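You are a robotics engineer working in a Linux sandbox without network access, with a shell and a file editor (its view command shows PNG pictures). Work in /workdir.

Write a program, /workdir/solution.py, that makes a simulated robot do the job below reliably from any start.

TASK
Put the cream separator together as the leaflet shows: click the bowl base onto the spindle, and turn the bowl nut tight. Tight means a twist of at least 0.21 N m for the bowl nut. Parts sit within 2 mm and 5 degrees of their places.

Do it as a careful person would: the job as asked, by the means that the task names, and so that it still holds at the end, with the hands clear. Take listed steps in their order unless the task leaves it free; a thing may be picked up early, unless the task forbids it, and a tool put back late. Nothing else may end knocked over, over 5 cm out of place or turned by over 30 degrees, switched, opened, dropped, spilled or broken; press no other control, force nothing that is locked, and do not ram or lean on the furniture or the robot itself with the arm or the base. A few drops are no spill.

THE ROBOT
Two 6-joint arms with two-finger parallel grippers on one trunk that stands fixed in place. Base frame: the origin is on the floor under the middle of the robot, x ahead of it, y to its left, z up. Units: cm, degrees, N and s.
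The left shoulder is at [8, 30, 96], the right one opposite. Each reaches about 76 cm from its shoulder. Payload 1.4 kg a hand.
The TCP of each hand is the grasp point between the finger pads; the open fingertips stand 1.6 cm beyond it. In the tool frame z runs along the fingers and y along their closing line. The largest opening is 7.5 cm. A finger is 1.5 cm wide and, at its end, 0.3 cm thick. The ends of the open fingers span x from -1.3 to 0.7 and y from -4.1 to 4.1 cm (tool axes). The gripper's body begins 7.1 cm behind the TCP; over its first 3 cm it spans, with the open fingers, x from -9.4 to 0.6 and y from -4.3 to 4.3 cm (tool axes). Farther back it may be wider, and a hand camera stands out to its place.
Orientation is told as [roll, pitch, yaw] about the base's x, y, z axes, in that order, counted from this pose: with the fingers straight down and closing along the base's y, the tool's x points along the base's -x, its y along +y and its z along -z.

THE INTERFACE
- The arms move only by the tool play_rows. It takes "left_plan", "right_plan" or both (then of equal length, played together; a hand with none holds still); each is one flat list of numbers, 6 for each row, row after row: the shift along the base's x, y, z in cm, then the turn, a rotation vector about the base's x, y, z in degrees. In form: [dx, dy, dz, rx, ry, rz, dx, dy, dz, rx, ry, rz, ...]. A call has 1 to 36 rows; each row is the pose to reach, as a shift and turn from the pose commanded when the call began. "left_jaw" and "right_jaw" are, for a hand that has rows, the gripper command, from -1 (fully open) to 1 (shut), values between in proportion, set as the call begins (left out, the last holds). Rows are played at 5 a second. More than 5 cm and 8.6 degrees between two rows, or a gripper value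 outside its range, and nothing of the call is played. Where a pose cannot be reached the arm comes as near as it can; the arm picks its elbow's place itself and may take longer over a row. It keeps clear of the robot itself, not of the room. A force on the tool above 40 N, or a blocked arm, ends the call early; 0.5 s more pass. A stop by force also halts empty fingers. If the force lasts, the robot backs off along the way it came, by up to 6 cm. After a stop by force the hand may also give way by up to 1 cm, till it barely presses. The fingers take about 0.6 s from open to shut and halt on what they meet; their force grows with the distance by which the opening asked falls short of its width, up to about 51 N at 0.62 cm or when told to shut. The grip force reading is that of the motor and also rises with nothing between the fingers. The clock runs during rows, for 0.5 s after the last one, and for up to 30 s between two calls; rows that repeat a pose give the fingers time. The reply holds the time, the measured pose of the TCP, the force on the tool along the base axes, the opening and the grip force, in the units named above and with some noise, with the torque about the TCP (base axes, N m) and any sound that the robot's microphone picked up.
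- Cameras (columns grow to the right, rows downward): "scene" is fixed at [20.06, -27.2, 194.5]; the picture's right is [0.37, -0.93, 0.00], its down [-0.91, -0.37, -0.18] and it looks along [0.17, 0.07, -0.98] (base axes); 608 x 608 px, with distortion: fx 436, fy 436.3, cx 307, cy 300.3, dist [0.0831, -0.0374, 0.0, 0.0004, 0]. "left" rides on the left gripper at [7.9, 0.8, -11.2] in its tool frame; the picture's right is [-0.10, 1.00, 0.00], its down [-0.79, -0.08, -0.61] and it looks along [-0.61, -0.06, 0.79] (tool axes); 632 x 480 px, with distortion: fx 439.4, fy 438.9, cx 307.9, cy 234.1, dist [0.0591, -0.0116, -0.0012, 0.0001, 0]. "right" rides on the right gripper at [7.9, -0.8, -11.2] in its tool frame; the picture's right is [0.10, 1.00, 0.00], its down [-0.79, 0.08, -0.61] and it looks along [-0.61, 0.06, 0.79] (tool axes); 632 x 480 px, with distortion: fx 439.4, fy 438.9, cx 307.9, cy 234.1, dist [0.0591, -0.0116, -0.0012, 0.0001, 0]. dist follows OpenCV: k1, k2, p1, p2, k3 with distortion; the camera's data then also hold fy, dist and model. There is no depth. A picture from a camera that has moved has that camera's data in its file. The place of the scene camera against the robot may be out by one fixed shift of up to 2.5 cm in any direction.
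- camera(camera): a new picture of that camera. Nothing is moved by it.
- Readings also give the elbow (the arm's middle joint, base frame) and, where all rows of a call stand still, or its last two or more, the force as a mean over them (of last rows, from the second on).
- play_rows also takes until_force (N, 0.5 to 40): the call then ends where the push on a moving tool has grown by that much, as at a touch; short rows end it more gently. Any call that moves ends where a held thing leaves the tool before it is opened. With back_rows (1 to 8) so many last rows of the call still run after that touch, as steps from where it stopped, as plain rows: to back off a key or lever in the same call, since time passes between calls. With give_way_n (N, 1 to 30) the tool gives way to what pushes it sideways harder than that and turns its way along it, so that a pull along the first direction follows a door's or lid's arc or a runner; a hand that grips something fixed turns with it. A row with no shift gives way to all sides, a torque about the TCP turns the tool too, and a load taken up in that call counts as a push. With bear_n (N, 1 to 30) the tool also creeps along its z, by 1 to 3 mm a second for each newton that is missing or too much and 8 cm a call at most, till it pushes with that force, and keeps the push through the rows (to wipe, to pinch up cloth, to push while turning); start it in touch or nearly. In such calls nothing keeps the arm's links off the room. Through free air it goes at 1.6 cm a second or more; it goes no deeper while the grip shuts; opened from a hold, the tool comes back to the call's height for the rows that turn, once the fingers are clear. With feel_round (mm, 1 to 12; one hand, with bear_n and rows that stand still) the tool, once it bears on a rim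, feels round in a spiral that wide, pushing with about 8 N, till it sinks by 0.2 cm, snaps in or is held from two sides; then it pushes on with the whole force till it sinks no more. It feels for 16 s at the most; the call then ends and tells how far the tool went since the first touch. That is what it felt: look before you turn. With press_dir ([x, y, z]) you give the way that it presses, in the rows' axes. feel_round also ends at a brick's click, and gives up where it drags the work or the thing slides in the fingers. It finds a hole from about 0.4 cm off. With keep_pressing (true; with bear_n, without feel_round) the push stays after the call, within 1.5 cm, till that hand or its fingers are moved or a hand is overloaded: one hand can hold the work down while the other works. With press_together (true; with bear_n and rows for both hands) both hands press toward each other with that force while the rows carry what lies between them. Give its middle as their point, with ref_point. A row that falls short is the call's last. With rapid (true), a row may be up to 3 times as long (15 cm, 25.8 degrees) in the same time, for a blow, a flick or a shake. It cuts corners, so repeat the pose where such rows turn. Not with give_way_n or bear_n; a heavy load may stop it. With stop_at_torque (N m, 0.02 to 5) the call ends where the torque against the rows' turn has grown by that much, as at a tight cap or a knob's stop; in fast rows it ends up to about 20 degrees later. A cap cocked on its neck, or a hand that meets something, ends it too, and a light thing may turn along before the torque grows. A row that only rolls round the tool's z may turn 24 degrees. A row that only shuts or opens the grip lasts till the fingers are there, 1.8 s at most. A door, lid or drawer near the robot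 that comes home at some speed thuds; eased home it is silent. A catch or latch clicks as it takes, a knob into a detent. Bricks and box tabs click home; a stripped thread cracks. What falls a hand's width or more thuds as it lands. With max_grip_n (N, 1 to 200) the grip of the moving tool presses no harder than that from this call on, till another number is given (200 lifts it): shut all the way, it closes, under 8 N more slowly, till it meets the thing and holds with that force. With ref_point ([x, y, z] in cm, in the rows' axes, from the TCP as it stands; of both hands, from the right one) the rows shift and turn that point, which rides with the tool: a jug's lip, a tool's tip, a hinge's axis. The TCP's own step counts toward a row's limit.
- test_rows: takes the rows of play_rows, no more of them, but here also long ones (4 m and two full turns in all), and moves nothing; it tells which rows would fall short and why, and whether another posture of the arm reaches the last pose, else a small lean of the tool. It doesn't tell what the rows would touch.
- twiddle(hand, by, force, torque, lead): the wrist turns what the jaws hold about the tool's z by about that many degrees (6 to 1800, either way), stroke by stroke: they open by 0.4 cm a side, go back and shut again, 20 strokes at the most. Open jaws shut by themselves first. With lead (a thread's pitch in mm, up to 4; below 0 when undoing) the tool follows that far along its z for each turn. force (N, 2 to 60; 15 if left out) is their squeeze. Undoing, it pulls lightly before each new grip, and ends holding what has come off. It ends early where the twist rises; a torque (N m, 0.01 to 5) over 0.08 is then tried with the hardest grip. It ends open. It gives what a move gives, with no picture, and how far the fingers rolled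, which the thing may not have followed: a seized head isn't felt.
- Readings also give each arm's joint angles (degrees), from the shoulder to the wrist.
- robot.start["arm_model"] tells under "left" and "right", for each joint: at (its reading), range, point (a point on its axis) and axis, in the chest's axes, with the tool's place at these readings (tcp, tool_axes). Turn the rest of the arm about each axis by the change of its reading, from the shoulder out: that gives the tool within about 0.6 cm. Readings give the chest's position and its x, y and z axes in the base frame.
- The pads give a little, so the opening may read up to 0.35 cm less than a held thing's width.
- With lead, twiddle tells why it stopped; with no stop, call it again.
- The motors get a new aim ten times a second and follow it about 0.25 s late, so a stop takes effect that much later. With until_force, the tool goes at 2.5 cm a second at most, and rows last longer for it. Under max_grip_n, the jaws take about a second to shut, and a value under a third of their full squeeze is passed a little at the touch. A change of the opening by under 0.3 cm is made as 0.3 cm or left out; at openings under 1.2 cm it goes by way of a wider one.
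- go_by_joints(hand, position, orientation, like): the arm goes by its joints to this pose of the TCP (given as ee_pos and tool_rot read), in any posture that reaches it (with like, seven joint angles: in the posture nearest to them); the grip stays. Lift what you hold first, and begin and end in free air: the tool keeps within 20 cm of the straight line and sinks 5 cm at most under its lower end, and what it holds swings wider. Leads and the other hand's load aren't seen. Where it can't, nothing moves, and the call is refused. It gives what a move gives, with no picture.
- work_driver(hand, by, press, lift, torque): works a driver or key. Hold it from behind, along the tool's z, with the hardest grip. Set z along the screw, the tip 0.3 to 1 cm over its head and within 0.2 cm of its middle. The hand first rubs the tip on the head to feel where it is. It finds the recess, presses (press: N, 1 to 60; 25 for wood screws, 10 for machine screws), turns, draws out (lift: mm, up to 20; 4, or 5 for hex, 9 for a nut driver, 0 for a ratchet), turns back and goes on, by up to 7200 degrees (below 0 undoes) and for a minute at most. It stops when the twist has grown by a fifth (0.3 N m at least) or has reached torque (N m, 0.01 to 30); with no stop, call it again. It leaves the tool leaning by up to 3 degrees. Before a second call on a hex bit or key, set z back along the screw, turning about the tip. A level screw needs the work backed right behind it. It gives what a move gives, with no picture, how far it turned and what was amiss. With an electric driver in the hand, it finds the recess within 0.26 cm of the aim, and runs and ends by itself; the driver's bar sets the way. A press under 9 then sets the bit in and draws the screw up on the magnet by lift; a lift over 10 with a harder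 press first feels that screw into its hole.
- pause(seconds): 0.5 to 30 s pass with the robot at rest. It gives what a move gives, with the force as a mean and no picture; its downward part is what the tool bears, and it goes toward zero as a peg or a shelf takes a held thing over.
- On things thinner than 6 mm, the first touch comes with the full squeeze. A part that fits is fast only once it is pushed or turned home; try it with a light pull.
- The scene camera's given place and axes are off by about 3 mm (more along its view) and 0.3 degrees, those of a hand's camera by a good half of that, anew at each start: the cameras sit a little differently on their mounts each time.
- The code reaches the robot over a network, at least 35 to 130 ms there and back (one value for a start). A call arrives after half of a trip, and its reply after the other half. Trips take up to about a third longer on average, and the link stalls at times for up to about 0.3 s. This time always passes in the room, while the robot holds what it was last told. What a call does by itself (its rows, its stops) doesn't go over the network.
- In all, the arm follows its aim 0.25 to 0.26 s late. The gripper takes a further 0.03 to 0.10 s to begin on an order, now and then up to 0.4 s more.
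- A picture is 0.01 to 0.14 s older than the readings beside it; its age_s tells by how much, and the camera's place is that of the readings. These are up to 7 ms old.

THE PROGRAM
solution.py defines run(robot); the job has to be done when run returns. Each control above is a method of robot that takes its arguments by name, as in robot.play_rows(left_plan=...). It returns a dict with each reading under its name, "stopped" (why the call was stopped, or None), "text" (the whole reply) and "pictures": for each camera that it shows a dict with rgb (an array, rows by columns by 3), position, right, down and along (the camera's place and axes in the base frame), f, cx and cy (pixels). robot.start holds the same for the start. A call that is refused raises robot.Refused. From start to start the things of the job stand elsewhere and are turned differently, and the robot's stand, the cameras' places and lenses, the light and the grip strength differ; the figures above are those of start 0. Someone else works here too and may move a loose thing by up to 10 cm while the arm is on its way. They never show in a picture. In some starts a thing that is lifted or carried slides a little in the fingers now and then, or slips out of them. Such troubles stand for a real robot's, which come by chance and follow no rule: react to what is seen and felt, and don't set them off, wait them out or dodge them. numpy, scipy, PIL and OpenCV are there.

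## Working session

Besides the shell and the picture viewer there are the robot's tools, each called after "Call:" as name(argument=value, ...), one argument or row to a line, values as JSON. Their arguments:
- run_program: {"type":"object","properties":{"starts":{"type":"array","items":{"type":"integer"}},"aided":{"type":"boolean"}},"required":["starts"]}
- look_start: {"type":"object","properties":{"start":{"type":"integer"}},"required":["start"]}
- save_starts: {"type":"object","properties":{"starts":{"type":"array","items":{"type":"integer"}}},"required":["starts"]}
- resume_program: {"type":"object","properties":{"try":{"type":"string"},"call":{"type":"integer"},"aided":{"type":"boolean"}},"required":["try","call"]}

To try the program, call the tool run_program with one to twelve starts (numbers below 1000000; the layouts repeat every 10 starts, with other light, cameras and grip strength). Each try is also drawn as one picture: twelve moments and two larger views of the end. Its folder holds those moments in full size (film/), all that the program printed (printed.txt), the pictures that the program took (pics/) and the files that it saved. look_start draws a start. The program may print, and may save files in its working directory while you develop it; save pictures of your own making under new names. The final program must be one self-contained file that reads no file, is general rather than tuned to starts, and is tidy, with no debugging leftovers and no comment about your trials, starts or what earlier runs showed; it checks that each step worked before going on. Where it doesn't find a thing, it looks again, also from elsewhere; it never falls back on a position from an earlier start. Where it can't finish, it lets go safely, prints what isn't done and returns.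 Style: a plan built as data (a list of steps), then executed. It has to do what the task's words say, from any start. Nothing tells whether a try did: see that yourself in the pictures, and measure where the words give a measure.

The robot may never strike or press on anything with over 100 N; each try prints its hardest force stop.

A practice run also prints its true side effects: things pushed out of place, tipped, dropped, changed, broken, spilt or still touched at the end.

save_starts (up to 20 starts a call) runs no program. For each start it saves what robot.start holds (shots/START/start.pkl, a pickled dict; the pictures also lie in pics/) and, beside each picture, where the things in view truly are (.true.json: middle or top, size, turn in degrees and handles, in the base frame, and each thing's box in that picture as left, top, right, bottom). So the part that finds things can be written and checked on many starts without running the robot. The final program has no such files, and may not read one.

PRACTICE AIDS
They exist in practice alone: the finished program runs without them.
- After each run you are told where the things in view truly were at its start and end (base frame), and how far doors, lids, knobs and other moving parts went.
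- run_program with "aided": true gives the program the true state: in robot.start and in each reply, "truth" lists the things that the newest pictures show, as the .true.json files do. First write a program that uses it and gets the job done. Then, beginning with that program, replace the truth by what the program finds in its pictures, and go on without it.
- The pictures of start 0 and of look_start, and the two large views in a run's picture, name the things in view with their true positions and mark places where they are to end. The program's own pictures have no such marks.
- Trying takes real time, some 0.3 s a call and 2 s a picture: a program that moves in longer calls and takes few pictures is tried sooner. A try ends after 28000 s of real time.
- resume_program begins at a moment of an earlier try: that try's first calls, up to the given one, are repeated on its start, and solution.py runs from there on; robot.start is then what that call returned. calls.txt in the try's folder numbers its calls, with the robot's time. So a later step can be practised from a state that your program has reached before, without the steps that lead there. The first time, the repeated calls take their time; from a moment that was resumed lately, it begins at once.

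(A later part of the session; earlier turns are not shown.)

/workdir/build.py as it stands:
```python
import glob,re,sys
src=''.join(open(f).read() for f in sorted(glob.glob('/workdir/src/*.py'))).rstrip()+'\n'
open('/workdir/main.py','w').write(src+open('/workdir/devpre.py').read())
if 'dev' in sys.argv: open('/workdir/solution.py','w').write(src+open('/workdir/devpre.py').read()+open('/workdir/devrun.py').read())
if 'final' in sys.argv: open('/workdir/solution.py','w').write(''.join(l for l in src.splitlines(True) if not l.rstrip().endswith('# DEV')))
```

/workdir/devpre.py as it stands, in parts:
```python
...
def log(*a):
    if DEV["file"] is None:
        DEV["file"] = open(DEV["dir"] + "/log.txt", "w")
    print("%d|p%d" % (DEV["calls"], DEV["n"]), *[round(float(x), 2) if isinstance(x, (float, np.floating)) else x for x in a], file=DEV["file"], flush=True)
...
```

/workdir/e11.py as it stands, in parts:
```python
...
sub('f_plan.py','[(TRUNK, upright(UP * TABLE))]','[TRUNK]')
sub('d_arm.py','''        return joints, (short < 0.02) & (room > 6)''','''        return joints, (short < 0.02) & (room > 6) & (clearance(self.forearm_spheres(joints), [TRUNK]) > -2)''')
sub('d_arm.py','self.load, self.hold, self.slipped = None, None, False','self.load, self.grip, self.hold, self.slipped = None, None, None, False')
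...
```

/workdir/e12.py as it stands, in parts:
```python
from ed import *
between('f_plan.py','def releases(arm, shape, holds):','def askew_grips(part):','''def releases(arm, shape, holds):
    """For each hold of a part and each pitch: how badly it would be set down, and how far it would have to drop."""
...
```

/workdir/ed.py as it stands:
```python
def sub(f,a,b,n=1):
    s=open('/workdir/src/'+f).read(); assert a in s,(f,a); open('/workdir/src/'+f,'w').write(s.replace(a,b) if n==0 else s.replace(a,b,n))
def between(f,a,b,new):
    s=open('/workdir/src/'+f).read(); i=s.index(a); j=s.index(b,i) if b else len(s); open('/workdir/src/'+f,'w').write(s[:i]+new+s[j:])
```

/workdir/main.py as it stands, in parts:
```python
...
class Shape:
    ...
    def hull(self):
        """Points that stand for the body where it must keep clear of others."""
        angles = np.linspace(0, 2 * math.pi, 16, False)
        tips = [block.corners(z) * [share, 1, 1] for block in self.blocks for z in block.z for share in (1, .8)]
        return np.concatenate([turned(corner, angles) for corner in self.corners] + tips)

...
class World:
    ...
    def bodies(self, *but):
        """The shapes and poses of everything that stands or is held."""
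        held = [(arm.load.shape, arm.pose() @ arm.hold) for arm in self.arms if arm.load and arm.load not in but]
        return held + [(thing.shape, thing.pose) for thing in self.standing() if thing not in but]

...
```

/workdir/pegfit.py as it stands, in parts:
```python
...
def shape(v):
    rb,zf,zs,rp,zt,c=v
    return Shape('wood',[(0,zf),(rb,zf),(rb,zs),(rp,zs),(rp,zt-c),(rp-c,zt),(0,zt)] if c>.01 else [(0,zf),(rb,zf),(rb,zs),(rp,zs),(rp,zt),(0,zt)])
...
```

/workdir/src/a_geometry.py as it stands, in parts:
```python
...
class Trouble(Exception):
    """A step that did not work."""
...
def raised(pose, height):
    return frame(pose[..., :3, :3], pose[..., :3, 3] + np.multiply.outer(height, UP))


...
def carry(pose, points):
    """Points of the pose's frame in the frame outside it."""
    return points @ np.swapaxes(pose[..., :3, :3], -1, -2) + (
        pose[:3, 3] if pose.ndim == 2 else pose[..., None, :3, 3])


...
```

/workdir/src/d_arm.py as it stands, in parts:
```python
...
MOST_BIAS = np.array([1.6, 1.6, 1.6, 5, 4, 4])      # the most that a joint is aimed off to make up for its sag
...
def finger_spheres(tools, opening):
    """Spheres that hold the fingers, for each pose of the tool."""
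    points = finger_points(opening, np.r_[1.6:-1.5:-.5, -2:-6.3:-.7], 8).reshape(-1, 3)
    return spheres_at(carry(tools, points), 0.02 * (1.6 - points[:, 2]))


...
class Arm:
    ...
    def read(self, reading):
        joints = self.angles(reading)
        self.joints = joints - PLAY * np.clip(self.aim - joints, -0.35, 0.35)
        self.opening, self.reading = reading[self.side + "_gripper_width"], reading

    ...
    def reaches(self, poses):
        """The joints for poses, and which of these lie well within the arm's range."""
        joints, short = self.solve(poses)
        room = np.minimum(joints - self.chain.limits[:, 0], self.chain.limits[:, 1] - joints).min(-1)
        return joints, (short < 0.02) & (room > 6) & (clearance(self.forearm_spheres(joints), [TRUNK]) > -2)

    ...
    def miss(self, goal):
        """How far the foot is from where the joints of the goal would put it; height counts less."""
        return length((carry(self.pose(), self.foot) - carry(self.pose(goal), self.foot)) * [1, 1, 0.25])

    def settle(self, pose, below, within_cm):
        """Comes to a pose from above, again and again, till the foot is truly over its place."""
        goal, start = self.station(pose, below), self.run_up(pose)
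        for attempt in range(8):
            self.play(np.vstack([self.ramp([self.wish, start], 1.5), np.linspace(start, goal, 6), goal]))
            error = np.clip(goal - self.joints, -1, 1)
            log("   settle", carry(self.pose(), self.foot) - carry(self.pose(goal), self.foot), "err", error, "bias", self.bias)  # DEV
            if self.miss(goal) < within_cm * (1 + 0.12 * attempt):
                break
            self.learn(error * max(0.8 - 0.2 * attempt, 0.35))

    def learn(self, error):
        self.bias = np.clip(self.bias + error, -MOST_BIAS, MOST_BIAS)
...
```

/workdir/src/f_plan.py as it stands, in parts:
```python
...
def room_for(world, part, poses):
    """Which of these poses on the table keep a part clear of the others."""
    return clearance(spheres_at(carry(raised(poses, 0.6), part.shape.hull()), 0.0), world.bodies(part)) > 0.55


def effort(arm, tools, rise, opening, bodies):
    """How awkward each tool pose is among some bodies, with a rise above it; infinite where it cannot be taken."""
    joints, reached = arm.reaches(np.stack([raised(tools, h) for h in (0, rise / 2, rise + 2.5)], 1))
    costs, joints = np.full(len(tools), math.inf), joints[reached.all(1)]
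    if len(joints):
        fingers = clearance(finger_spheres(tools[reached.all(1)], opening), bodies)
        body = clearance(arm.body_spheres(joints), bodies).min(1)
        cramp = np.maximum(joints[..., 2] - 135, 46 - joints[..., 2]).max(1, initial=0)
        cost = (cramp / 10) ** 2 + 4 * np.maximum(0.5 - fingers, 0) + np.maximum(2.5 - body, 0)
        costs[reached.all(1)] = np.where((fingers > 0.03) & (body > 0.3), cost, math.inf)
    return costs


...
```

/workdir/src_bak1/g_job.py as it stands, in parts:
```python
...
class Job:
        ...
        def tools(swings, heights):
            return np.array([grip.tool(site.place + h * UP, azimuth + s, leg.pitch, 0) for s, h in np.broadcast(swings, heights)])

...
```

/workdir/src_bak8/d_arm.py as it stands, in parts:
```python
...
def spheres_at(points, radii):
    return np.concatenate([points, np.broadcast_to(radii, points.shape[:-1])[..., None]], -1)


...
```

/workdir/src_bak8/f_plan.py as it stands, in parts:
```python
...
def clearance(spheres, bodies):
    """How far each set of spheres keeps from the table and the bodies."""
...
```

View /workdir/v/t.jpg

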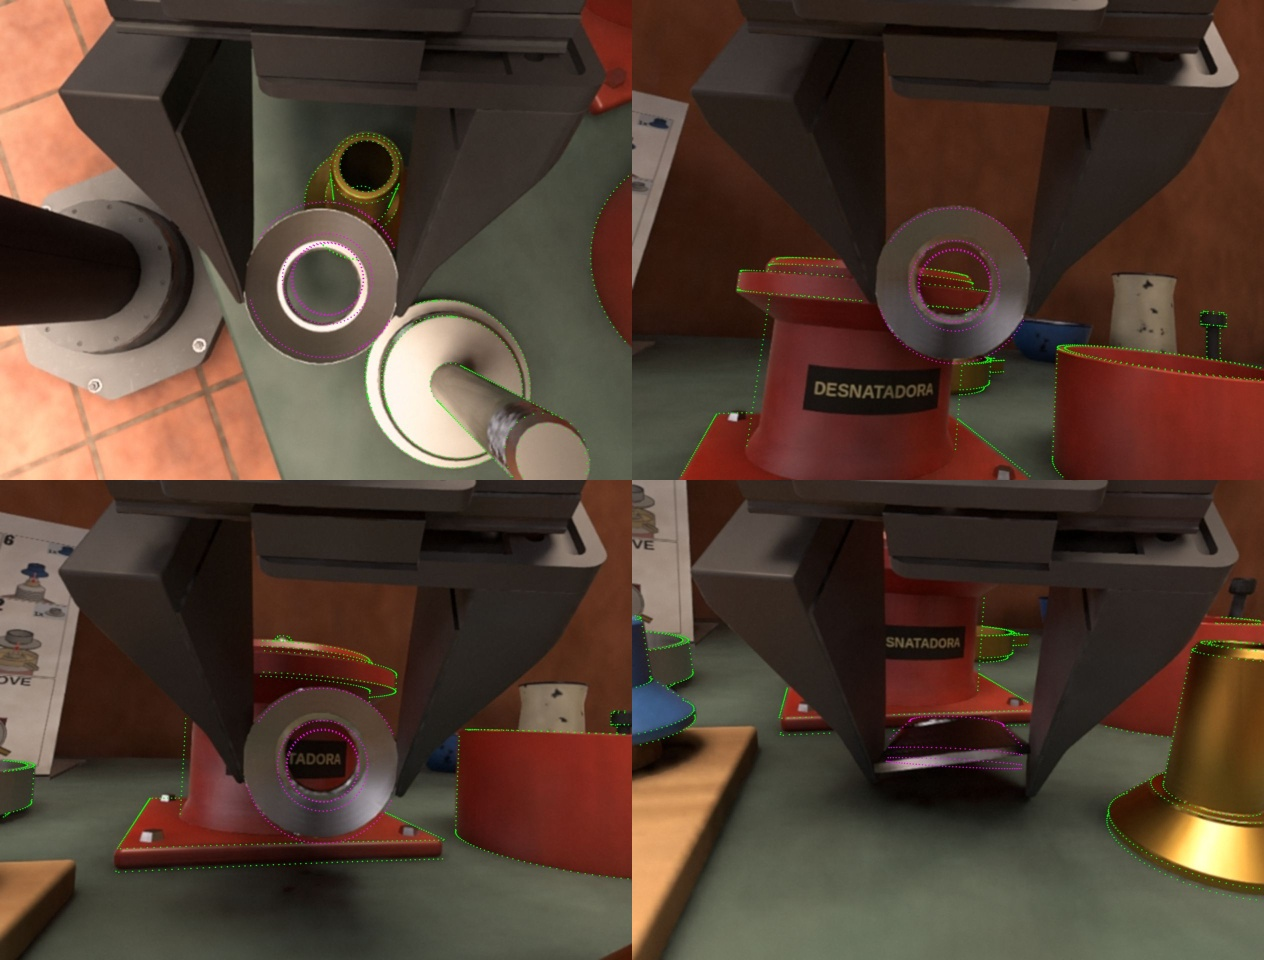

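```bash
cd /workdir; python3 - <<'EOF'
from ed import *
sub('f_plan.py','''    """Which of these poses on the table keep a part clear of the others."""
    return clearance(spheres_at(carry(raised(poses, 0.6), part.shape.hull()), 0.0), world.bodies(part)) > 0.55
''','''    """Which of these poses on the table keep a part, and its way up from there, clear of the others."""
    points = np.vstack([carry(raised(poses, height), part.shape.hull()).swapaxes(0, -2) for height in (0.6, 3, 5.5)])
    return clearance(spheres_at(points.swapaxes(0, -2), 0.0), world.bodies(part)) > 0.55
''')
sub('f_plan.py','''    points = np.vstack([carry(raised(poses, height), part.shape.hull()).swapaxes(0, -2) for height in (0.6, 3, 5.5)])
    return clearance(spheres_at(points.swapaxes(0, -2), 0.0), world.bodies(part)) > 0.55
''','''    points = np.concatenate([carry(raised(poses, height), part.shape.hull()) for height in (0.6, 3, 5.5)], -2)
    return clearance(spheres_at(points, 0.0), world.bodies(part)) > 0.55
''')
sub('f_plan.py','''    joints, reached = arm.reaches(np.stack([raised(tools, h) for h in (0, rise / 2, rise + 2.5)], 1))
    costs, joints = np.full(len(tools), math.inf), joints[reached.all(1)]
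    if len(joints):
        fingers = clearance(finger_spheres(tools[reached.all(1)], opening), bodies)
''','''    ways_up = np.stack([raised(tools, height) for height in (0, rise / 2, rise + 2.5)], 1)
    joints, reached = arm.reaches(ways_up)
    costs, joints = np.full(len(tools), math.inf), joints[reached.all(1)]
    if len(joints):
        fingers = clearance(finger_spheres(ways_up[reached.all(1)], opening), bodies).min(1)
''')
sub('d_arm.py','''            if self.miss(goal) < within_cm * (1 + 0.12 * attempt):
                break
''','''            if self.miss(goal) < within_cm * (1 + 0.12 * attempt):
                break
            if attempt and (np.abs(goal - self.joints) > MOST_BIAS + 1.5).any():
                raise Trouble("the hand is held up")
''')
EOF
python3 build.py; grep -n "def finger_spheres" -A4 src/d_arm.py; grep -n "def carry" -A6 src/a_geometry.py
python3 - <<'EOF'
# largest joint errors at rest in earlier runs
import sys; sys.path.insert(0,'/workdir')
import re,glob
for r in sorted(glob.glob('/workdir/runs/0[23]*/log.txt'))[-14:]:
    b=[list(map(float,m.split())) for m in re.findall(r'bias \[([^\]]*)\]',open(r).read())]
    if b:
        import numpy as np; print(r[14:28],np.abs(b).max(0))
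EOF
time OMP_NUM_THREADS=1 python3 mock.py 20 2>&1 | tail -5
```

```text
151:def finger_spheres(tools, opening):
152-    """Spheres that hold the fingers, for each pose of the tool."""
153-    points = finger_points(opening, np.r_[1.6:-1.5:-.5, -2:-6.3:-.7], 8).reshape(-1, 3)
154-    return spheres_at(carry(tools, points), 0.02 * (1.6 - points[:, 2]))
155-
76:def carry(pose, points):
77-    """Points of the pose's frame in the frame outside it."""
78-    return points @ np.swapaxes(pose[..., :3, :3], -1, -2) + (
79-        pose[:3, 3] if pose.ndim == 2 else pose[..., None, :3, 3])
80-
81-
82-def within(pose, points):
027_start97/lo [0.3  1.13 0.83 2.07 0.84 0.65]
027_start98/lo [0.33 1.18 1.1  1.9  0.54 0.58]
027_start99/lo [0. 0. 0. 0. 0. 0.]
028_start99/lo [0.14 0.37 0.89 0.68 0.17 0.29]
030_start92/lo [0.08 0.43 0.17 0.5  0.06 0.04]
030_start94/lo [1.6 1.6 1.6 5.  4.  4. ]
030_start97/lo [0.17 0.57 0.82 1.2  0.33 0.37]
030_start98/lo [0.21 1.6  1.32 3.39 0.68 0.28]
032_start100/l [0.56 0.53 0.59 0.53 0.98 0.73]
032_start95/lo [0.23 0.21 0.37 0.38 0.28 0.25]
033_start95/lo [0. 0. 0. 0. 0. 0.]
034_start95/lo [1.6  1.6  0.26 3.06 4.   1.58]
20 cpu 97 sim 1095 calls 488
real	1m37.106s
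user	1m35.135s
sys	0m1.139s
```

```bash
cd /workdir; cat > cfg.py <<'EOF'
STEPS=range(20)
EOF
python3 build.py dev; cp -r src src_bak10; df -h /workdir | tail -1
```

```text
/dev/vda        252G   22G   60G  27% /
```

Call:
run_program(
  starts=[103,104,105,107,109,112,113,114],
)

```text
start 103: the program ran to its end; ended at 2816 s after 1189 calls; force stops 0; side effects: none; picture: runs/035_start103/film.png
truly, at the start (base frame, cm): bowl seal middle [41.2, -36.4, 76.2], turned -77.0 degrees; milk distributor middle [46.1, -11.9, 76.7], turned -81.0 degrees; cone disc middle [40.9, 28.4, 76.7], turned -90.0 degrees; cone disc middle [40.9, 20.2, 76.7], turned -90.0 degrees; cone disc middle [41.0, 12.0, 76.7], turned -90.0 degrees; cone disc middle [41.0, 3.8, 76.7], turned -90.0 degrees; cone disc middle [49.1, 28.5, 76.7], turned -90.0 degrees; cone disc middle [49.1, 20.3, 76.7], turned -90.0 degrees; cone disc middle [49.2, 12.1, 76.7], turned -90.0 degrees; top disc middle [49.2, 3.9, 77.6], turned -90.0 degrees; bowl hood middle [40.8, -47.1, 77.6], turned -99.0 degrees; bowl guard middle [54.1, -27.2, 76.7], turned -87.0 degrees; skim spout middle [65.3, 5.7, 75.2], turned 74.0 degrees; cream spout middle [76.4, -29.5, 75.2], turned -112.0 degrees; float chamber middle [57.5, -42.1, 76.2], turned -83.0 degrees; milk float middle [47.4, -55.4, 75.0], turned -90.0 degrees
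truly, at the end (base frame, cm): bowl guard middle [58.5, -13.0, 84.5], turned -102.0 degrees; skim spout middle [57.2, -10.7, 88.0], turned 117.0 degrees; cream spout middle [57.4, -14.9, 90.0], turned -118.0 degrees; float chamber middle [58.3, -13.0, 93.0], turned -53.0 degrees; milk tank middle [58.4, -12.9, 97.9], turned -144.0 degrees; tank stopper middle [58.4, -13.0, 99.4], turned -36.0 degrees; seal rest middle [41.2, -36.4, 75.0], turned -77.0 degrees
Trying again, as there is no free way for the arm.
Trying again, as the bowl guard has slid in the fingers.
Trying again, as stopped in row 7 (right hand): the held thing left the tool; the commanded pose is now the measured one.
Trying again, as the hand does not come to rest over its place.
Trying again, as the hand does not come to rest over its place.
Trying again, as the hand is held up.
Trying again, as the hand does not come to rest over its place.
Trying again, as the hand does not come to rest over its place.
Trying again, as the hand does not come to rest over its place.
Trying again, as the hand is held up.
all done
real 3620 cpu 330 calls 1189 pics 242

start 104: the program ran to its end; ended at 1824 s after 816 calls; force stops 0; side effects: none; picture: runs/035_start104/film.png
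truly, at the start (base frame, cm): bowl seal middle [42.9, -39.1, 76.2], turned -99.0 degrees; milk distributor middle [40.1, -19.0, 76.7], turned -84.0 degrees; cone disc middle [42.2, 23.8, 76.7], turned -89.0 degrees; cone disc middle [42.3, 15.6, 76.7], turned -89.0 degrees; cone disc middle [42.4, 7.4, 76.7], turned -89.0 degrees; cone disc middle [42.5, -0.8, 76.7], turned -89.0 degrees; cone disc middle [50.4, 23.9, 76.7], turned -89.0 degrees; cone disc middle [50.5, 15.7, 76.7], turned -89.0 degrees; cone disc middle [50.6, 7.5, 76.7], turned -89.0 degrees; top disc middle [50.7, -0.7, 77.6], turned -89.0 degrees; bowl hood middle [40.7, -49.3, 77.6], turned -90.0 degrees; bowl guard middle [54.0, -27.3, 76.7], turned -94.0 degrees; skim spout middle [65.0, 5.7, 75.2], turned 74.0 degrees; cream spout middle [73.3, -33.9, 75.2], turned -89.0 degrees; float chamber middle [54.0, -41.8, 76.2], turned -92.0 degrees; milk float middle [55.8, -52.3, 75.0], turned -105.0 degrees
truly, at the end (base frame, cm): bowl seal middle [58.5, -13.0, 83.2], turned -33.0 degrees; milk distributor middle [58.5, -13.0, 86.6], turned -85.0 degrees; cone disc middle [58.5, -13.0, 86.9], turned -126.0 degrees; cone disc middle [58.5, -13.0, 87.4], turned -135.0 degrees; cone disc middle [58.5, -13.0, 86.5], turned -122.0 degrees; top disc middle [58.5, -13.0, 88.6], turned -100.0 degrees; bowl hood middle [40.7, -49.3, 77.6], turned -90.0 degrees; bowl guard middle [54.0, -27.3, 76.7], turned -94.0 degrees; skim spout middle [65.0, 5.7, 75.2], turned 74.0 degrees; cream spout middle [73.3, -33.9, 75.2], turned -89.0 degrees; float chamber middle [54.0, -41.8, 76.2], turned -92.0 degrees; milk float middle [55.8, -52.3, 75.0], turned -105.0 degrees; milk tank middle [64.2, 27.6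, 77.3], turned -111.0 degrees; tank stopper middle [68.2, -55.5, 78.7], turned -118.0 degrees; bowl base middle [58.5, -13.0, 87.1], turned -73.0 degrees; bowl nut middle [47.1, -61.0, 74.6], turned -114.0 degrees
Trying again, as the hand does not come to rest over its place.
Trying again, as the hand does not come to rest over its place.
Trying again, as the hand does not come to rest over its place.
Trying again, as the hand does not come to rest over its place.
Trying again, as the hand does not come to rest over its place.
Trying again, as the hand does not come to rest over its place.
Trying again, as the hand does not come to rest over its place.
                                     ~~~~~~~^^^^^^^^^
  File "solution.py", line 2486, in fit
    raise Trouble(trouble) from trouble
<run_path>.Trouble: the hand does not come to rest over its place

real 1565 cpu 143 calls 816 pics 144

start 105: the program ran to its end; ended at 2483 s after 1056 calls; force stops 0; side effects: none; picture: runs/035_start105/film.png
truly, at the start (base frame, cm): bowl seal middle [42.3, -37.1, 76.2], turned -93.0 degrees; milk distributor middle [43.1, -19.2, 76.7], turned -88.0 degrees; cone disc middle [40.8, 22.4, 76.7], turned -92.0 degrees; cone disc middle [40.6, 14.2, 76.7], turned -92.0 degrees; cone disc middle [40.4, 6.0, 76.7], turned -92.0 degrees; cone disc middle [40.2, -2.2, 76.7], turned -92.0 degrees; cone disc middle [49.0, 22.2, 76.7], turned -92.0 degrees; cone disc middle [48.8, 14.0, 76.7], turned -92.0 degrees; cone disc middle [48.6, 5.8, 76.7], turned -92.0 degrees; top disc middle [48.4, -2.4, 77.6], turned -92.0 degrees; bowl hood middle [44.0, -48.4, 77.6], turned -99.0 degrees; bowl guard middle [54.9, -26.8, 76.7], turned -112.0 degrees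; skim spout middle [63.4, 6.8, 75.2], turned 77.0 degrees; cream spout middle [77.2, -23.6, 75.2], turned -67.0 degrees; float chamber middle [57.0, -42.5, 76.2], turned -94.0 degrees; milk float middle [62.4, -57.4, 75.0], turned -57.0 degrees
truly, at the end (base frame, cm): bowl guard middle [58.5, -12.9, 84.5], turned -104.0 degrees; skim spout middle [57.2, -10.7, 88.0], turned 120.0 degrees; cream spout middle [57.7, -14.8, 90.0], turned -119.0 degrees; float chamber middle [58.7, -12.9, 93.0], turned -60.0 degrees; milk tank middle [58.8, -12.9, 97.9], turned -132.0 degrees; tank stopper middle [58.7, -12.9, 99.4], turned -46.0 degrees; seal rest middle [42.3, -37.1, 75.0], turned -93.0 degrees
Trying again, as the hand is held up.
Trying again, as the cream spout does not sit in its place.
all done
real 3717 cpu 321 calls 1056 pics 220

start 107: the program ran to its end; ended at 2016 s after 814 calls; force stops 0; side effects: none; picture: runs/035_start107/film.png
truly, at the start (base frame, cm): bowl seal middle [44.6, -38.9, 76.2], turned -80.0 degrees; milk distributor middle [48.7, -18.2, 76.7], turned -85.0 degrees; cone disc middle [42.4, 31.0, 76.7], turned -89.0 degrees; cone disc middle [42.6, 22.8, 76.7], turned -89.0 degrees; cone disc middle [42.7, 14.6, 76.7], turned -89.0 degrees; cone disc middle [42.9, 6.4, 76.7], turned -89.0 degrees; cone disc middle [50.6, 31.1, 76.7], turned -89.0 degrees; cone disc middle [50.8, 22.9, 76.7], turned -89.0 degrees; cone disc middle [50.9, 14.7, 76.7], turned -89.0 degrees; top disc middle [51.1, 6.6, 77.6], turned -89.0 degrees; bowl hood middle [45.0, -49.4, 77.6], turned -84.0 degrees; bowl guard middle [56.1, -29.3, 76.7], turned -91.0 degrees; skim spout middle [67.2, 3.1, 75.2], turned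 40.0 degrees; cream spout middle [73.5, -30.5, 75.2], turned -73.0 degrees; float chamber middle [57.5, -43.0, 76.2], turned -91.0 degrees; milk float middle [55.8, -53.4, 75.0], turned -88.0 degrees
truly, at the end (base frame, cm): bowl guard middle [58.5, -13.0, 84.5], turned -81.0 degrees; skim spout middle [57.1, -10.7, 88.0], turned 120.0 degrees; cream spout middle [57.5, -14.8, 90.0], turned -119.0 degrees; float chamber middle [58.4, -13.0, 93.0], turned -61.0 degrees; milk tank middle [58.3, -13.0, 97.9], turned -103.0 degrees; tank stopper middle [58.2, -13.1, 99.4], turned -15.0 degrees; seal rest middle [44.6, -38.9, 75.0], turned -80.0 degrees
all done
real 3305 cpu 340 calls 814 pics 192

start 109: the program ran to its end; ended at 2274 s after 957 calls; force stops 0; side effects: none; picture: runs/035_start109/film.png
truly, at the start (base frame, cm): bowl seal middle [41.1, -37.4, 76.2], turned -93.0 degrees; milk distributor middle [45.8, -6.9, 76.7], turned -84.0 degrees; cone disc middle [42.3, 31.1, 76.7], turned -88.0 degrees; cone disc middle [42.6, 22.9, 76.7], turned -88.0 degrees; cone disc middle [43.0, 14.7, 76.7], turned -88.0 degrees; cone disc middle [43.3, 6.5, 76.7], turned -88.0 degrees; cone disc middle [50.5, 31.5, 76.7], turned -88.0 degrees; cone disc middle [50.8, 23.3, 76.7], turned -88.0 degrees; cone disc middle [51.2, 15.1, 76.7], turned -88.0 degrees; top disc middle [51.5, 6.9, 77.6], turned -88.0 degrees; bowl hood middle [40.8, -47.0, 77.6], turned -90.0 degrees; bowl guard middle [55.7, -28.9, 76.7], turned -93.0 degrees; skim spout middle [67.1, 2.9, 75.2], turned 41.0 degrees; cream spout middle [79.1, -26.3, 75.2], turned -117.0 degrees; float chamber middle [62.9, -42.1, 76.2], turned -86.0 degrees; milk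 float middle [64.4, -55.9, 75.0], turned -54.0 degrees
truly, at the end (base frame, cm): bowl guard middle [58.5, -13.0, 84.5], turned -82.0 degrees; skim spout middle [57.0, -10.6, 88.0], turned 119.0 degrees; cream spout middle [57.4, -14.8, 90.0], turned -119.0 degrees; float chamber middle [58.3, -12.9, 93.0], turned -43.0 degrees; milk tank middle [58.3, -12.9, 97.9], turned 171.0 degrees; tank stopper middle [58.2, -12.9, 99.4], turned -44.0 degrees; seal rest middle [41.1, -37.4, 75.0], turned -93.0 degrees
Trying again, as stopped in row 4 (right hand): the held thing left the tool; the commanded pose is now the measured one.
Trying again, as stopped in row 17 (right hand): the held thing left the tool; the commanded pose is now the measured one.
Trying again, as the hand is held up.
Trying again, as stopped in row 8 (right hand): the held thing left the tool; the commanded pose is now the measured one.
Trying again, as the cream spout does not sit in its place.
Trying again, as the float chamber has slid in the fingers.
Trying again, as the milk tank has slid in the fingers.
all done
real 3502 cpu 327 calls 957 pics 233

start 112: the program ran to its end; ended at 1695 s after 702 calls; force stops 0; side effects: none; picture: runs/035_start112/film.png
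truly, at the start (base frame, cm): bowl seal middle [43.5, -38.0, 76.2], turned -90.0 degrees; milk distributor middle [48.2, -12.0, 76.7], turned -88.0 degrees; cone disc middle [42.5, 23.4, 76.7], turned -89.0 degrees; cone disc middle [42.7, 15.2, 76.7], turned -89.0 degrees; cone disc middle [42.9, 7.0, 76.7], turned -89.0 degrees; cone disc middle [43.1, -1.2, 76.7], turned -89.0 degrees; cone disc middle [50.7, 23.6, 76.7], turned -89.0 degrees; cone disc middle [50.9, 15.4, 76.7], turned -89.0 degrees; cone disc middle [51.1, 7.2, 76.7], turned -89.0 degrees; top disc middle [51.3, -1.0, 77.6], turned -89.0 degrees; bowl hood middle [43.2, -48.2, 77.6], turned -121.0 degrees; bowl guard middle [54.4, -28.1, 76.7], turned -98.0 degrees; skim spout middle [67.4, 6.5, 75.2], turned 73.0 degrees; cream spout middle [70.6, -29.3, 75.2], turned -73.0 degrees; float chamber middle [57.5, -41.5, 76.2], turned -90.0 degrees; milk float middle [54.0, -57.5, 75.0], turned -101.0 degrees
truly, at the end (base frame, cm): bowl guard middle [58.4, -13.0, 84.5], turned -87.0 degrees; skim spout middle [57.2, -10.6, 88.0], turned 118.0 degrees; cream spout middle [57.5, -14.7, 90.0], turned -118.0 degrees; float chamber middle [58.6, -12.9, 93.0], turned -60.0 degrees; milk tank middle [58.6, -12.9, 97.9], turned -132.0 degrees; tank stopper middle [58.5, -12.9, 99.4], turned -62.0 degrees; seal rest middle [43.5, -38.0, 75.0], turned -90.0 degrees
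Trying again, as the cone disc does not sit in its place.
all done
real 2748 cpu 261 calls 702 pics 176

start 113: the program ran to its end; ended at 2399 s after 982 calls; force stops 0; side effects: none; picture: runs/035_start113/film.png
truly, at the start (base frame, cm): bowl seal middle [41.2, -36.4, 76.2], turned -77.0 degrees; milk distributor middle [46.1, -11.9, 76.7], turned -81.0 degrees; cone disc middle [40.9, 28.4, 76.7], turned -90.0 degrees; cone disc middle [40.9, 20.2, 76.7], turned -90.0 degrees; cone disc middle [41.0, 12.0, 76.7], turned -90.0 degrees; cone disc middle [41.0, 3.8, 76.7], turned -90.0 degrees; cone disc middle [49.1, 28.5, 76.7], turned -90.0 degrees; cone disc middle [49.1, 20.3, 76.7], turned -90.0 degrees; cone disc middle [49.2, 12.1, 76.7], turned -90.0 degrees; top disc middle [49.2, 3.9, 77.6], turned -90.0 degrees; bowl hood middle [40.8, -47.1, 77.6], turned -99.0 degrees; bowl guard middle [54.1, -27.2, 76.7], turned -87.0 degrees; skim spout middle [65.3, 5.7, 75.2], turned 74.0 degrees; cream spout middle [76.4, -29.5, 75.2], turned -112.0 degrees; float chamber middle [57.5, -42.1, 76.2], turned -83.0 degrees; milk float middle [47.4, -55.4, 75.0], turned -90.0 degrees
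truly, at the end (base frame, cm): bowl guard middle [58.6, -13.0, 84.5], turned -76.0 degrees; skim spout middle [57.3, -10.6, 88.0], turned 117.0 degrees; cream spout middle [57.4, -14.8, 90.0], turned -120.0 degrees; float chamber middle [58.5, -13.0, 93.0], turned -63.0 degrees; milk tank middle [58.6, -13.0, 97.9], turned -151.0 degrees; tank stopper middle [58.5, -13.0, 99.4], turned -36.0 degrees; seal rest middle [40.7, -36.3, 75.0], turned -82.0 degrees
truly, parts that move: separator crank turns from 0 (shut) to 360 (open) degrees: 0 at the start, 0 to 0 on the way, 0 at the end
Trying again, as there is no free way for the arm.
Trying again, as stopped in row 8 (right hand): the held thing left the tool; the commanded pose is now the measured one.
Trying again, as the float chamber is not to be found.
Trying again, as the place is out of reach.
all done
real 3855 cpu 397 calls 982 pics 250

start 114: the program ran to its end; ended at 1930 s after 786 calls; force stops 0; side effects: none; picture: runs/035_start114/film.png
truly, at the start (base frame, cm): bowl seal middle [42.9, -39.1, 76.2], turned -99.0 degrees; milk distributor middle [40.1, -19.0, 76.7], turned -84.0 degrees; cone disc middle [42.2, 23.8, 76.7], turned -89.0 degrees; cone disc middle [42.3, 15.6, 76.7], turned -89.0 degrees; cone disc middle [42.4, 7.4, 76.7], turned -89.0 degrees; cone disc middle [42.5, -0.8, 76.7], turned -89.0 degrees; cone disc middle [50.4, 23.9, 76.7], turned -89.0 degrees; cone disc middle [50.5, 15.7, 76.7], turned -89.0 degrees; cone disc middle [50.6, 7.5, 76.7], turned -89.0 degrees; top disc middle [50.7, -0.7, 77.6], turned -89.0 degrees; bowl hood middle [40.7, -49.3, 77.6], turned -90.0 degrees; bowl guard middle [54.0, -27.3, 76.7], turned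 -94.0 degrees; skim spout middle [65.0, 5.7, 75.2], turned 74.0 degrees; cream spout middle [73.3, -33.8, 75.2], turned -89.0 degrees; float chamber middle [54.0, -41.8, 76.2], turned -92.0 degrees; milk float middle [55.8, -52.3, 75.0], turned -105.0 degrees
truly, at the end (base frame, cm): bowl guard middle [58.4, -13.0, 84.5], turned -84.0 degrees; skim spout middle [57.2, -10.6, 88.0], turned 120.0 degrees; cream spout middle [57.6, -14.7, 90.0], turned -118.0 degrees; float chamber middle [58.5, -12.8, 93.0], turned -52.0 degrees; milk tank middle [58.5, -12.8, 97.9], turned -152.0 degrees; tank stopper middle [58.4, -12.9, 99.4], turned -80.0 degrees; seal rest middle [42.9, -39.1, 75.0], turned -99.0 degrees
truly, parts that move: separator crank turns from 0 (shut) to 360 (open) degrees: 0 at the start, 0 to 0 on the way, 0 at the end
Trying again, as the cone disc is not where it was.
Trying again, as the cone disc is not where it was.
Trying again, as the peg is not where it was.
Trying again, as no grip takes the cone disc to its place.
Trying again, as the bowl nut is not where it was.
Trying again, as the skim spout does not sit in its place.
all done
real 3156 cpu 306 calls 786 pics 200
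```

```bash
cd /workdir; for s in 103 104 105 107 109 112 113 114; do echo == $s; grep -n -E "TROUBLE|PICK|ASIDE|spot askew|NOVEL|HEARD" runs/035_start$s/log.txt | cut -c1-170 | grep -v "click" | head -30; done
```

```text
== 103
117:56|p21    HEARD ['heard: snap']
208:116|p39   spot askew bowl seal [ 58.07 -13.41  81.48] 0.51 (array([ 58.03, -13.51,  83.67]), np.float64(8.62358812613333), -90.9147958225047) None
247:135|p46   spot askew bowl seal [ 58.12 -13.38  81.48] 0.54 (array([ 58.14, -13.44,  83.28]), np.float64(6.408906865286821), 117.90813122642693) None
482:316|p91 TROUBLE there is no free way for the arm 
823:625|p144 TROUBLE the bowl guard has slid in the fingers 
824:626|p144 ASIDE bowl guard [ 50.68 -28.    74.  ] pitch 55 swing -0.0 lean 6.45 drop 0.0 cost 0.67
858:656|p150 TROUBLE stopped in row 7 (right hand): the held thing left the tool; the commanded pose is now the measured one 
1125:869|p199 TROUBLE the hand does not come to rest over its place 
1179:916|p204 TROUBLE the hand does not come to rest over its place 
1205:938|p206 TROUBLE the hand is held up 
1259:985|p211 TROUBLE the hand does not come to rest over its place 
1313:1032|p216 TROUBLE the hand does not come to rest over its place 
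1367:1079|p221 TROUBLE the hand does not come to rest over its place 
1394:1102|p223 TROUBLE the hand is held up 
== 104
96:52|p17    HEARD ['heard: snap']
167:102|p32   spot askew bowl seal [ 57.92 -12.8   81.48] 0.65 (array([ 57.81, -12.83,  83.68]), np.float64(0.8160308105932467), -17.712178325411507) None
613:475|p109 TROUBLE the hand does not come to rest over its place 
667:524|p114 TROUBLE the hand does not come to rest over its place 
721:573|p119 TROUBLE the hand does not come to rest over its place 
775:622|p124 TROUBLE the hand does not come to rest over its place 
829:669|p129 TROUBLE the hand does not come to rest over its place 
883:718|p134 TROUBLE the hand does not come to rest over its place 
937:767|p139 TROUBLE the hand does not come to rest over its place 
991:816|p144 TROUBLE the hand does not come to rest over its place 
== 105
88:48|p18    HEARD ['heard: snap']
169:105|p34   spot askew bowl seal [ 58.05 -13.27  81.48] 0.91 (array([ 58.04, -13.06,  83.74]), np.float64(9.058092626236254), 105.0737475957591) None
220:135|p44   spot askew bowl seal [ 58.1  -13.26  81.48] 0.55 (array([ 58.16, -13.22,  83.71]), np.float64(4.429251129444009), 132.37635354704238) None
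503:372|p90 TROUBLE the hand is held up 
1091:878|p181 TROUBLE the cream spout does not sit in its place 
== 107
88:49|p17    HEARD ['heard: snap']
== 109
88:46|p17    HEARD ['heard: snap']
162:106|p33 TROUBLE stopped in row 4 (right hand): the held thing left the tool; the commanded pose is now the measured one 
416:304|p89    HEARD ['heard: thud']
418:304|p89 TROUBLE stopped in row 17 (right hand): the held thing left the tool; the commanded pose is now the measured one 
436:320|p93 TROUBLE the hand is held up 
594:441|p125 TROUBLE stopped in row 8 (right hand): the held thing left the tool; the commanded pose is now the measured one 
937:745|p183 TROUBLE the cream spout does not sit in its place 
989:785|p193 TROUBLE the float chamber has slid in the fingers 
990:786|p193 ASIDE float chamber [ 42.05 -58.    74.  ] pitch 35 swing 0.0 lean 4.25 drop 0.0 cost 0.29
1110:887|p218 TROUBLE the milk tank has slid in the fingers 
1111:888|p218 ASIDE milk tank [ 42.05 -58.    74.  ] pitch 35 swing 0.0 lean 4.3 drop 0.0 cost 0.29
== 112
82:44|p16    HEARD ['heard: snap']
367:269|p82 TROUBLE the cone disc does not sit in its place 
== 113
89:50|p17    HEARD ['heard: snap']
317:229|p66 TROUBLE there is no free way for the arm 
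813:642|p155 TROUBLE stopped in row 8 (right hand): the held thing left the tool; the commanded pose is now the measured one 
821:648|p156 NOVEL float chamber [array([ 46.97, -39.69,  74.  ]), array([ 48.05, -39.77,  74.  ]), array([ 43.33, -39.16,  74.  ])]
855:656|p160   spot askew float chamber [ 46.97 -39.69  74.  ] 0.49 (array([ 47.92, -39.58,  77.04]), np.float64(6.527410262375568), 3.651650338762089) None
889:664|p164   spot askew float chamber [ 48.05 -39.77  74.  ] 0.48 (array([ 47.95, -39.68,  77.05]), np.float64(6.902167246818126), -4.316354569743508) None
923:672|p168   spot askew float chamber [ 43.33 -39.16  74.  ] 0.22 (array([ 46.95, -39.22,  79.64]), np.float64(21.181294260060216), 149.69852938393748) None
945:678|p171   spot askew float chamber [ 58.62 -12.65  89.75] 0.13 (array([56.16, -8.31, 96.33]), np.float64(32.98136469680294), 39.85583772225511) None
1000:704|p183 TROUBLE the float chamber is not to be found 
1009:709|p184 NOVEL float chamber [array([ 46.97, -39.7 ,  74.  ]), array([ 48.05, -39.77,  74.  ]), array([ 43.33, -39.16,  74.  ])]
1043:717|p188   spot askew float chamber [ 46.97 -39.7   74.  ] 0.4 (array([ 48.04, -39.72,  76.75]), np.float64(6.292677050443244), -18.605693816499784) None
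1076:725|p192   spot askew float chamber [ 48.05 -39.77  74.  ] 0.54 (array([ 47.93, -39.68,  77.  ]), np.float64(7.298212185197595), -5.184600969793626) None
1078:725|p192 PICK float chamber ('right', 10, 0, np.float64(7.852273951430988), Grip(width=6.3, low=np.float64(2.372454583584104), depth=0.9, aside=0, gap=0.9, slack=0.9
1089:735|p194 ASIDE float chamber [ 41.72 -20.    74.  ] pitch 20 swing -0.0 lean 1.72 drop 0.0 cost 0.01
1303:900|p234 TROUBLE the place is out of reach 
1304:901|p234 ASIDE milk tank [ 41.72 -58.    74.  ] pitch 30 swing 0.0 lean 1.75 drop 0.0 cost 0.17
== 114
102:48|p17    HEARD ['heard: snap']
223:141|p45 TROUBLE the cone disc is not where it was 
319:211|p67 TROUBLE the cone disc is not where it was 
369:251|p79 TROUBLE the peg is not where it was 
434:301|p92 TROUBLE no grip takes the cone disc to its place 
441:307|p93 NOVEL cone disc [array([41.06, -1.7 , 74.  ]), array([ 39.42, -18.94,  74.  ]), array([ 42.05, -28.96,  74.  ]), array([41.8 , -2.02, 76.1 ]), array([51.21, 2
552:386|p118 TROUBLE the bowl nut is not where it was 
558:390|p119 NOVEL bowl nut [array([ 44.53, -53.47,  74.  ]), array([49.1 , -1.15, 74.  ]), array([48.6 , 21.84, 74.  ]), array([ 44.73, -54.17,  74.  ]), array([ 46.11, 
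798:614|p159 TROUBLE the skim spout does not sit in its place 
```

```bash
cd /workdir; cat lg.sh; sed -n 535,625p runs/035_start104/log.txt | cut -c1-200
```

```text
#!/bin/bash
# lg.sh run from to : short log
awk -F'|' -v a=${2:-0} -v b=${3:-99999} '$1+0>=a && $1+0<=b' runs/$1*/log.txt | grep -v -E "route 1 |state|plan " | sed -E -e 's/ +/ /g' -e 's/\[ /[/g' -e 's/(^|[^0-9])0\./\1./g' | cut -c1-${W:-150}
409|p98   aim 0 0.22
410|p98    settle [0.07 0.05 0.01] err [-0.04 -0.   -0.17  0.52 -0.18 -0.22] bias [ 0.39 -1.43  0.62 -3.62  1.61 -2.06]
411|p99   look right jump [-0.02 -0.01 -0.02 -0.01  0.03  0.02] top83 peg80 peg90 peg90 tank78 skim83 unit58
411|p99   aim 1 0.07
412|p99    trim [ 0.11 -0.01 -0.01] err [-0.03 -0.09 -0.03  0.44 -0.19 -0.23]
414|p99   shut [ 0.08 -0.16 -0.08] 3.0 47.3
416|p100   look right jump [-0.03  0.04 -0.05 -0.05  0.05  0.07] peg76 peg90 peg88 peg82 tank67 skim78 unit48
416|p100   load 0.85 moved [-0.01 -0.01 -0.04 -0.08 -0.04  0.05] tilt 0.51 opening 3.0
416|p100   route 1 0.0
418|p100    settle [-0.17 -0.37 -0.07] err [ 0.13  0.45 -0.76  0.06 -0.48  0.21] bias [ 0.39 -1.43  0.62 -3.62  1.61 -2.06]
419|p100    settle [-0.01 -0.09  0.1 ] err [ 0.06  0.38 -0.5   0.38 -0.03  0.16] bias [ 0.49 -1.07  0.02 -3.57  1.23 -1.89]
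420|p101   look right jump [ 0.03 -0.09 -0.   -0.04  0.05 -0.01] dist68 base91 disc71 skim66
420|p101   load 0.8 moved [-0.01 -0.01  0.    0.01 -0.24 -0.01] tilt 0.58 opening 3.0
420|p101   aim 0 0.19
421|p101    settle [-0.02 -0.12 -0.1 ] err [ 0.13  0.08 -0.32  0.18  0.1   0.18] bias [ 0.49 -1.07  0.02 -3.57  1.23 -1.89]
422|p101    settle [ 0.   -0.02  0.02] err [ 0.    0.25 -0.47  0.45 -0.09 -0.13] bias [ 0.59 -1.01 -0.24 -3.43  1.31 -1.74]
423|p102   look right jump [-0.01  0.01 -0.   -0.01 -0.    0.01] dist81 base84 disc84 skim66
423|p102   load 0.79 moved [ 0.   -0.   -0.    0.02  0.03 -0.02] tilt 0.2 opening 3.0
423|p102   aim 1 0.01
425|p103   look right jump [-0.03  0.1   0.05  0.04 -0.01  0.03] dist78 seal77 base47 disc70 disc59 disc79 disc84 disc69 disc79 disc75 skim76 unit63
425|p103   load 0.86 moved [ 0.01  0.01 -0.01 -0.06  0.3   0.06] tilt 0.12 opening 3.0
425|p103   lowered [ 0.06 -0.    0.22] 0.12 [-0.8, -0.4, 0.9]
428|p104   look right jump [-0.   -0.01 -0.04 -0.04  0.   -0.02] top82 base87 disc82 disc81 disc90 skim71
428|p104   left [-0.03 -0.02 -0.03] 0.83 [-0.04 -0.02 -0.05 -0.11  0.65 -0.  ] tint 0.96
428|p104    state 428
428|p104   plan bowl hood [ 40.15 -49.19  74.  ] 7 5 direct 0.5 [np.float64(0.5)]
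428|p104 LEG bowl hood right 40 0 swing -0.67 1.73 to [ 57.98 -12.84  83.5 ] elbow 134.11 67.22
429|p104   route 1 0.0
431|p104    settle [ 0.13 -1.27 -0.26] err [ 1.   -1.    1.    0.74  1.    1.  ] bias [ 0.59 -1.01 -0.24 -3.43  1.31 -1.74]
432|p104    settle [-0.26 -0.63 -0.49] err [ 1.   -1.    0.33  0.29  0.92  0.68] bias [ 1.39 -1.6   0.56 -2.84  2.11 -0.94]
433|p104    settle [-0.3  -0.46 -0.59] err [ 0.77 -1.    0.43 -0.16 -0.12  0.02] bias [ 1.6  -1.6   0.76 -2.67  2.66 -0.54]
434|p104    settle [-0.38 -0.46 -0.69] err [ 0.93 -1.   -0.06  0.5   0.18  0.16] bias [ 1.6  -1.6   0.93 -2.73  2.61 -0.53]
435|p104    settle [-0.44 -0.45 -0.74] err [ 1.   -1.    0.19 -0.05  0.25 -0.02] bias [ 1.6  -1.6   0.91 -2.56  2.68 -0.47]
436|p104    settle [-0.52 -0.43 -0.81] err [ 1.   -1.    0.04  0.02  0.34 -0.05] bias [ 1.6  -1.6   0.98 -2.58  2.77 -0.48]
437|p104    settle [-0.53 -0.44 -0.82] err [ 0.98 -1.    0.04  0.01  0.03 -0.05] bias [ 1.6  -1.6   0.99 -2.57  2.88 -0.49]
438|p104    settle [-0.51 -0.47 -0.76] err [ 1.   -1.    0.06  0.02  0.18  0.01] bias [ 1.6  -1.6   1.   -2.57  2.89 -0.51]
439|p105   look right jump [-0.07 -0.18  0.02 -0.06 -0.02 -0.21] nut89 stan92 stop81 hold87 crea83 floa73 cham68 hood85
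439|p105   aim 0 0.92
440|p105    settle [-0.56 -0.52 -0.82] err [ 0.96 -1.    0.13 -0.09 -0.26  0.1 ] bias [ 1.6  -1.6   1.02 -2.56  2.96 -0.51]
441|p105    settle [-0.56 -0.45 -0.79] err [ 1.   -1.    0.15 -0.28  0.19  0.03] bias [ 1.6  -1.6   1.12 -2.63  2.75 -0.43]
442|p105    settle [-0.61 -0.44 -0.83] err [ 1.   -1.   -0.11  0.03  0.34  0.1 ] bias [ 1.6  -1.6   1.21 -2.8   2.87 -0.41]
443|p105    settle [-0.54 -0.54 -0.82] err [ 0.97 -1.   -0.13  0.41 -0.29 -0.03] bias [ 1.6  -1.6   1.17 -2.79  3.   -0.37]
444|p105    settle [-0.59 -0.47 -0.85] err [ 0.98 -1.   -0.46  0.71 -0.15 -0.09] bias [ 1.6  -1.6   1.12 -2.64  2.9  -0.38]
445|p105    settle [-0.54 -0.49 -0.79] err [ 1.   -1.    0.26 -0.34  0.   -0.07] bias [ 1.6  -1.6   0.96 -2.39  2.85 -0.41]
446|p105    settle [-0.59 -0.49 -0.87] err [ 1.   -1.   -0.02  0.07  0.17  0.02] bias [ 1.6  -1.6   1.05 -2.51  2.85 -0.44]
447|p105    settle [-0.65 -0.48 -0.85] err [ 1.   -1.   -0.04 -0.1   0.12 -0.05] bias [ 1.6  -1.6   1.05 -2.49  2.91 -0.43]
448|p106   look right jump [ 0.01 -0.    0.    0.    0.    0.01] nut87 stan97 stop78 hold91 crea82 floa77 cham69 hood85
448|p106   aim 1 0.84
449|p106    settle [-0.6  -0.42 -0.88] err [ 0.85 -1.    0.11 -0.26 -0.34 -0.14] bias [ 1.6  -1.6   1.03 -2.52  2.95 -0.45]
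450|p106    settle [-0.57 -0.44 -0.81] err [ 1.   -1.   -0.1   0.1   0.12  0.09] bias [ 1.6  -1.6   1.12 -2.73  2.68 -0.56]
451|p106    settle [-0.54 -0.49 -0.81] err [ 1.   -1.   -0.08  0.25  0.21  0.07] bias [ 1.6  -1.6   1.06 -2.67  2.76 -0.51]
452|p106    settle [-0.52 -0.48 -0.81] err [ 1.   -1.   -0.05  0.24  0.19  0.05] bias [ 1.6  -1.6   1.02 -2.57  2.84 -0.48]
453|p106    settle [-0.6  -0.41 -0.84] err [ 0.86 -1.    0.01 -0.17 -0.28 -0.05] bias [ 1.6  -1.6   1.   -2.48  2.9  -0.46]
454|p106    settle [-0.53 -0.45 -0.77] err [ 0.91 -1.    0.27 -0.39 -0.14 -0.01] bias [ 1.6  -1.6   1.01 -2.54  2.81 -0.48]
455|p106    settle [-0.54 -0.44 -0.78] err [ 0.94 -1.   -0.22  0.35 -0.04  0.03] bias [ 1.6  -1.6   1.1  -2.68  2.76 -0.48]
456|p106    settle [-0.59 -0.45 -0.81] err [ 1.   -1.    0.09 -0.24  0.1   0.16] bias [ 1.6  -1.6   1.03 -2.55  2.74 -0.47]
457|p107   look right jump [ 0.01 -0.    0.    0.   -0.02 -0.02] nut89 stan97 stop83 hold94 crea86 floa77 cham73 hood85
457|p107   aim 2 0.76
458|p107    settle [-0.59 -0.48 -0.81] err [ 1.   -1.   -0.1   0.1   0.07 -0.11] bias [ 1.6  -1.6   1.06 -2.64  2.78 -0.42]
459|p107    settle [-0.52 -0.51 -0.71] err [ 1.   -1.    0.16 -0.14  0.51  0.29] bias [ 1.6  -1.6   0.98 -2.56  2.84 -0.5 ]
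460|p107    settle [-0.63 -0.59 -0.83] err [ 1.   -1.   -0.07  0.14  0.13 -0.04] bias [ 1.6  -1.6   1.07 -2.64  3.15 -0.33]
461|p107    settle [-0.63 -0.58 -0.8 ] err [ 1.   -1.    0.07 -0.12 -0.14 -0.14] bias [ 1.6  -1.6   1.04 -2.58  3.2  -0.35]
462|p107    settle [-0.58 -0.53 -0.84] err [ 0.92 -1.   -0.13  0.31 -0.45 -0.01] bias [ 1.6  -1.6   1.07 -2.63  3.15 -0.39]
463|p107    settle [-0.61 -0.5  -0.83] err [ 0.96 -1.   -0.01 -0.03 -0.32  0.01] bias [ 1.6  -1.6   1.02 -2.52  2.99 -0.4 ]
464|p107    settle [-0.49 -0.53 -0.88] err [ 1.   -1.    0.11  0.21 -0.09  0.05] bias [ 1.6  -1.6   1.02 -2.53  2.88 -0.39]
465|p107    settle [-0.62 -0.49 -0.82] err [ 1.   -1.   -0.07  0.01  0.16  0.22] bias [ 1.6  -1.6   1.06 -2.46  2.85 -0.38]
466|p108   look right jump [ 0.01  0.   -0.01 -0.    0.   -0.01] nut86 stan97 stop85 hold90 crea83 floa72 cham72 hood88
466|p108   aim 3 0.81
467|p108    settle [-0.53 -0.48 -0.87] err [ 1.   -1.    0.09  0.05  0.05 -0.02] bias [ 1.6  -1.6   1.03 -2.45  2.9  -0.3 ]
468|p108    settle [-0.67 -0.47 -0.82] err [ 1.   -1.   -0.07 -0.15  0.41  0.16] bias [ 1.6  -1.6   1.1  -2.41  2.95 -0.31]
469|p108    settle [-0.64 -0.52 -0.83] err [ 1.   -1.   -0.12  0.12 -0.4  -0.19] bias [ 1.6  -1.6   1.06 -2.5   3.19 -0.22]
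470|p108    settle [-0.66 -0.49 -0.76] err [ 1.   -1.   -0.26  0.15 -0.26 -0.02] bias [ 1.6  -1.6   1.01 -2.45  3.03 -0.29]
471|p108    settle [-0.57 -0.48 -0.84] err [ 0.96 -1.    0.04 -0.01 -0.19 -0.07] bias [ 1.6  -1.6   0.92 -2.4   2.94 -0.3 ]
472|p108    settle [-0.53 -0.5  -0.8 ] err [ 0.98 -1.    0.18 -0.14 -0.14 -0.13] bias [ 1.6  -1.6   0.93 -2.4   2.87 -0.32]
473|p108    settle [-0.54 -0.43 -0.83] err [ 0.98 -1.   -0.07  0.14  0.06 -0.12] bias [ 1.6  -1.6   0.99 -2.45  2.82 -0.37]
474|p108    settle [-0.56 -0.49 -0.75] err [ 1.   -1.   -0.07  0.13  0.27  0.02] bias [ 1.6  -1.6   0.97 -2.4   2.84 -0.41]
475|p109   look right jump [-0.01 -0.01 -0.02 -0.    0.03 -0.01] nut94 stan87 stop81 hold88 crea82 floa75 cham74 hood82
475|p109   aim 4 0.78
475|p109 TROUBLE the hand does not come to rest over its place 
477|p109   plan bowl hood [ 40.16 -49.17  73.99] 7 5 direct 0.9 [np.float64(0.9)]
477|p109 LEG bowl hood right 45 0 swing -0.7 1.73 to [ 57.99 -12.84  83.5 ] elbow 139.4 77.02
478|p109   route 1 -8.69
480|p109    settle [-0.73 -0.46 -0.82] err [ 1.   -1.   -0.05 -0.42  0.08 -0.02] bias [ 1.6  -1.6   0.94 -2.36  2.94 -0.4 ]
481|p109    settle [-0.54 -0.54 -0.62] err [ 1.   -1.    0.19 -0.33  0.08 -0.09] bias [ 1.6  -1.6   0.9  -2.69  3.   -0.42]
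482|p109    settle [-0.59 -0.58 -0.75] err [ 1.   -1.   -0.19  0.41  0.33 -0.02] bias [ 1.6  -1.6   1.02 -2.89  3.05 -0.47]
483|p109    settle [-0.6  -0.62 -0.64] err [ 1.   -1.    0.15 -0.27 -0.21  0.12] bias [ 1.6  -1.6   0.94 -2.73  3.18 -0.48]
484|p109    settle [-0.57 -0.59 -0.69] err [ 1.   -1.   -0.18  0.39 -0.11  0.05] bias [ 1.6  -1.6   0.99 -2.82  3.11 -0.44]
485|p109    settle [-0.58 -0.54 -0.73] err [ 1.   -1.   -0.3   0.53 -0.11 -0.06] bias [ 1.6  -1.6   0.93 -2.69  3.07 -0.42]
486|p109    settle [-0.63 -0.53 -0.68] err [ 1.   -0.94 -0.16  0.06  0.02  0.06] bias [ 1.6  -1.6   0.83 -2.5   3.03 -0.44]
487|p109    settle [-0.52 -0.56 -0.59] err [ 1.   -1.    0.38 -0.61  0.05 -0.03] bias [ 1.6  -1.6   0.77 -2.48  3.04 -0.42]
488|p110   look right jump [ 0.01 -0.01  0.01 -0.01 -0.02  0.02] nut89 stop85 hold93 crea85 floa71 cham79 hood89
```

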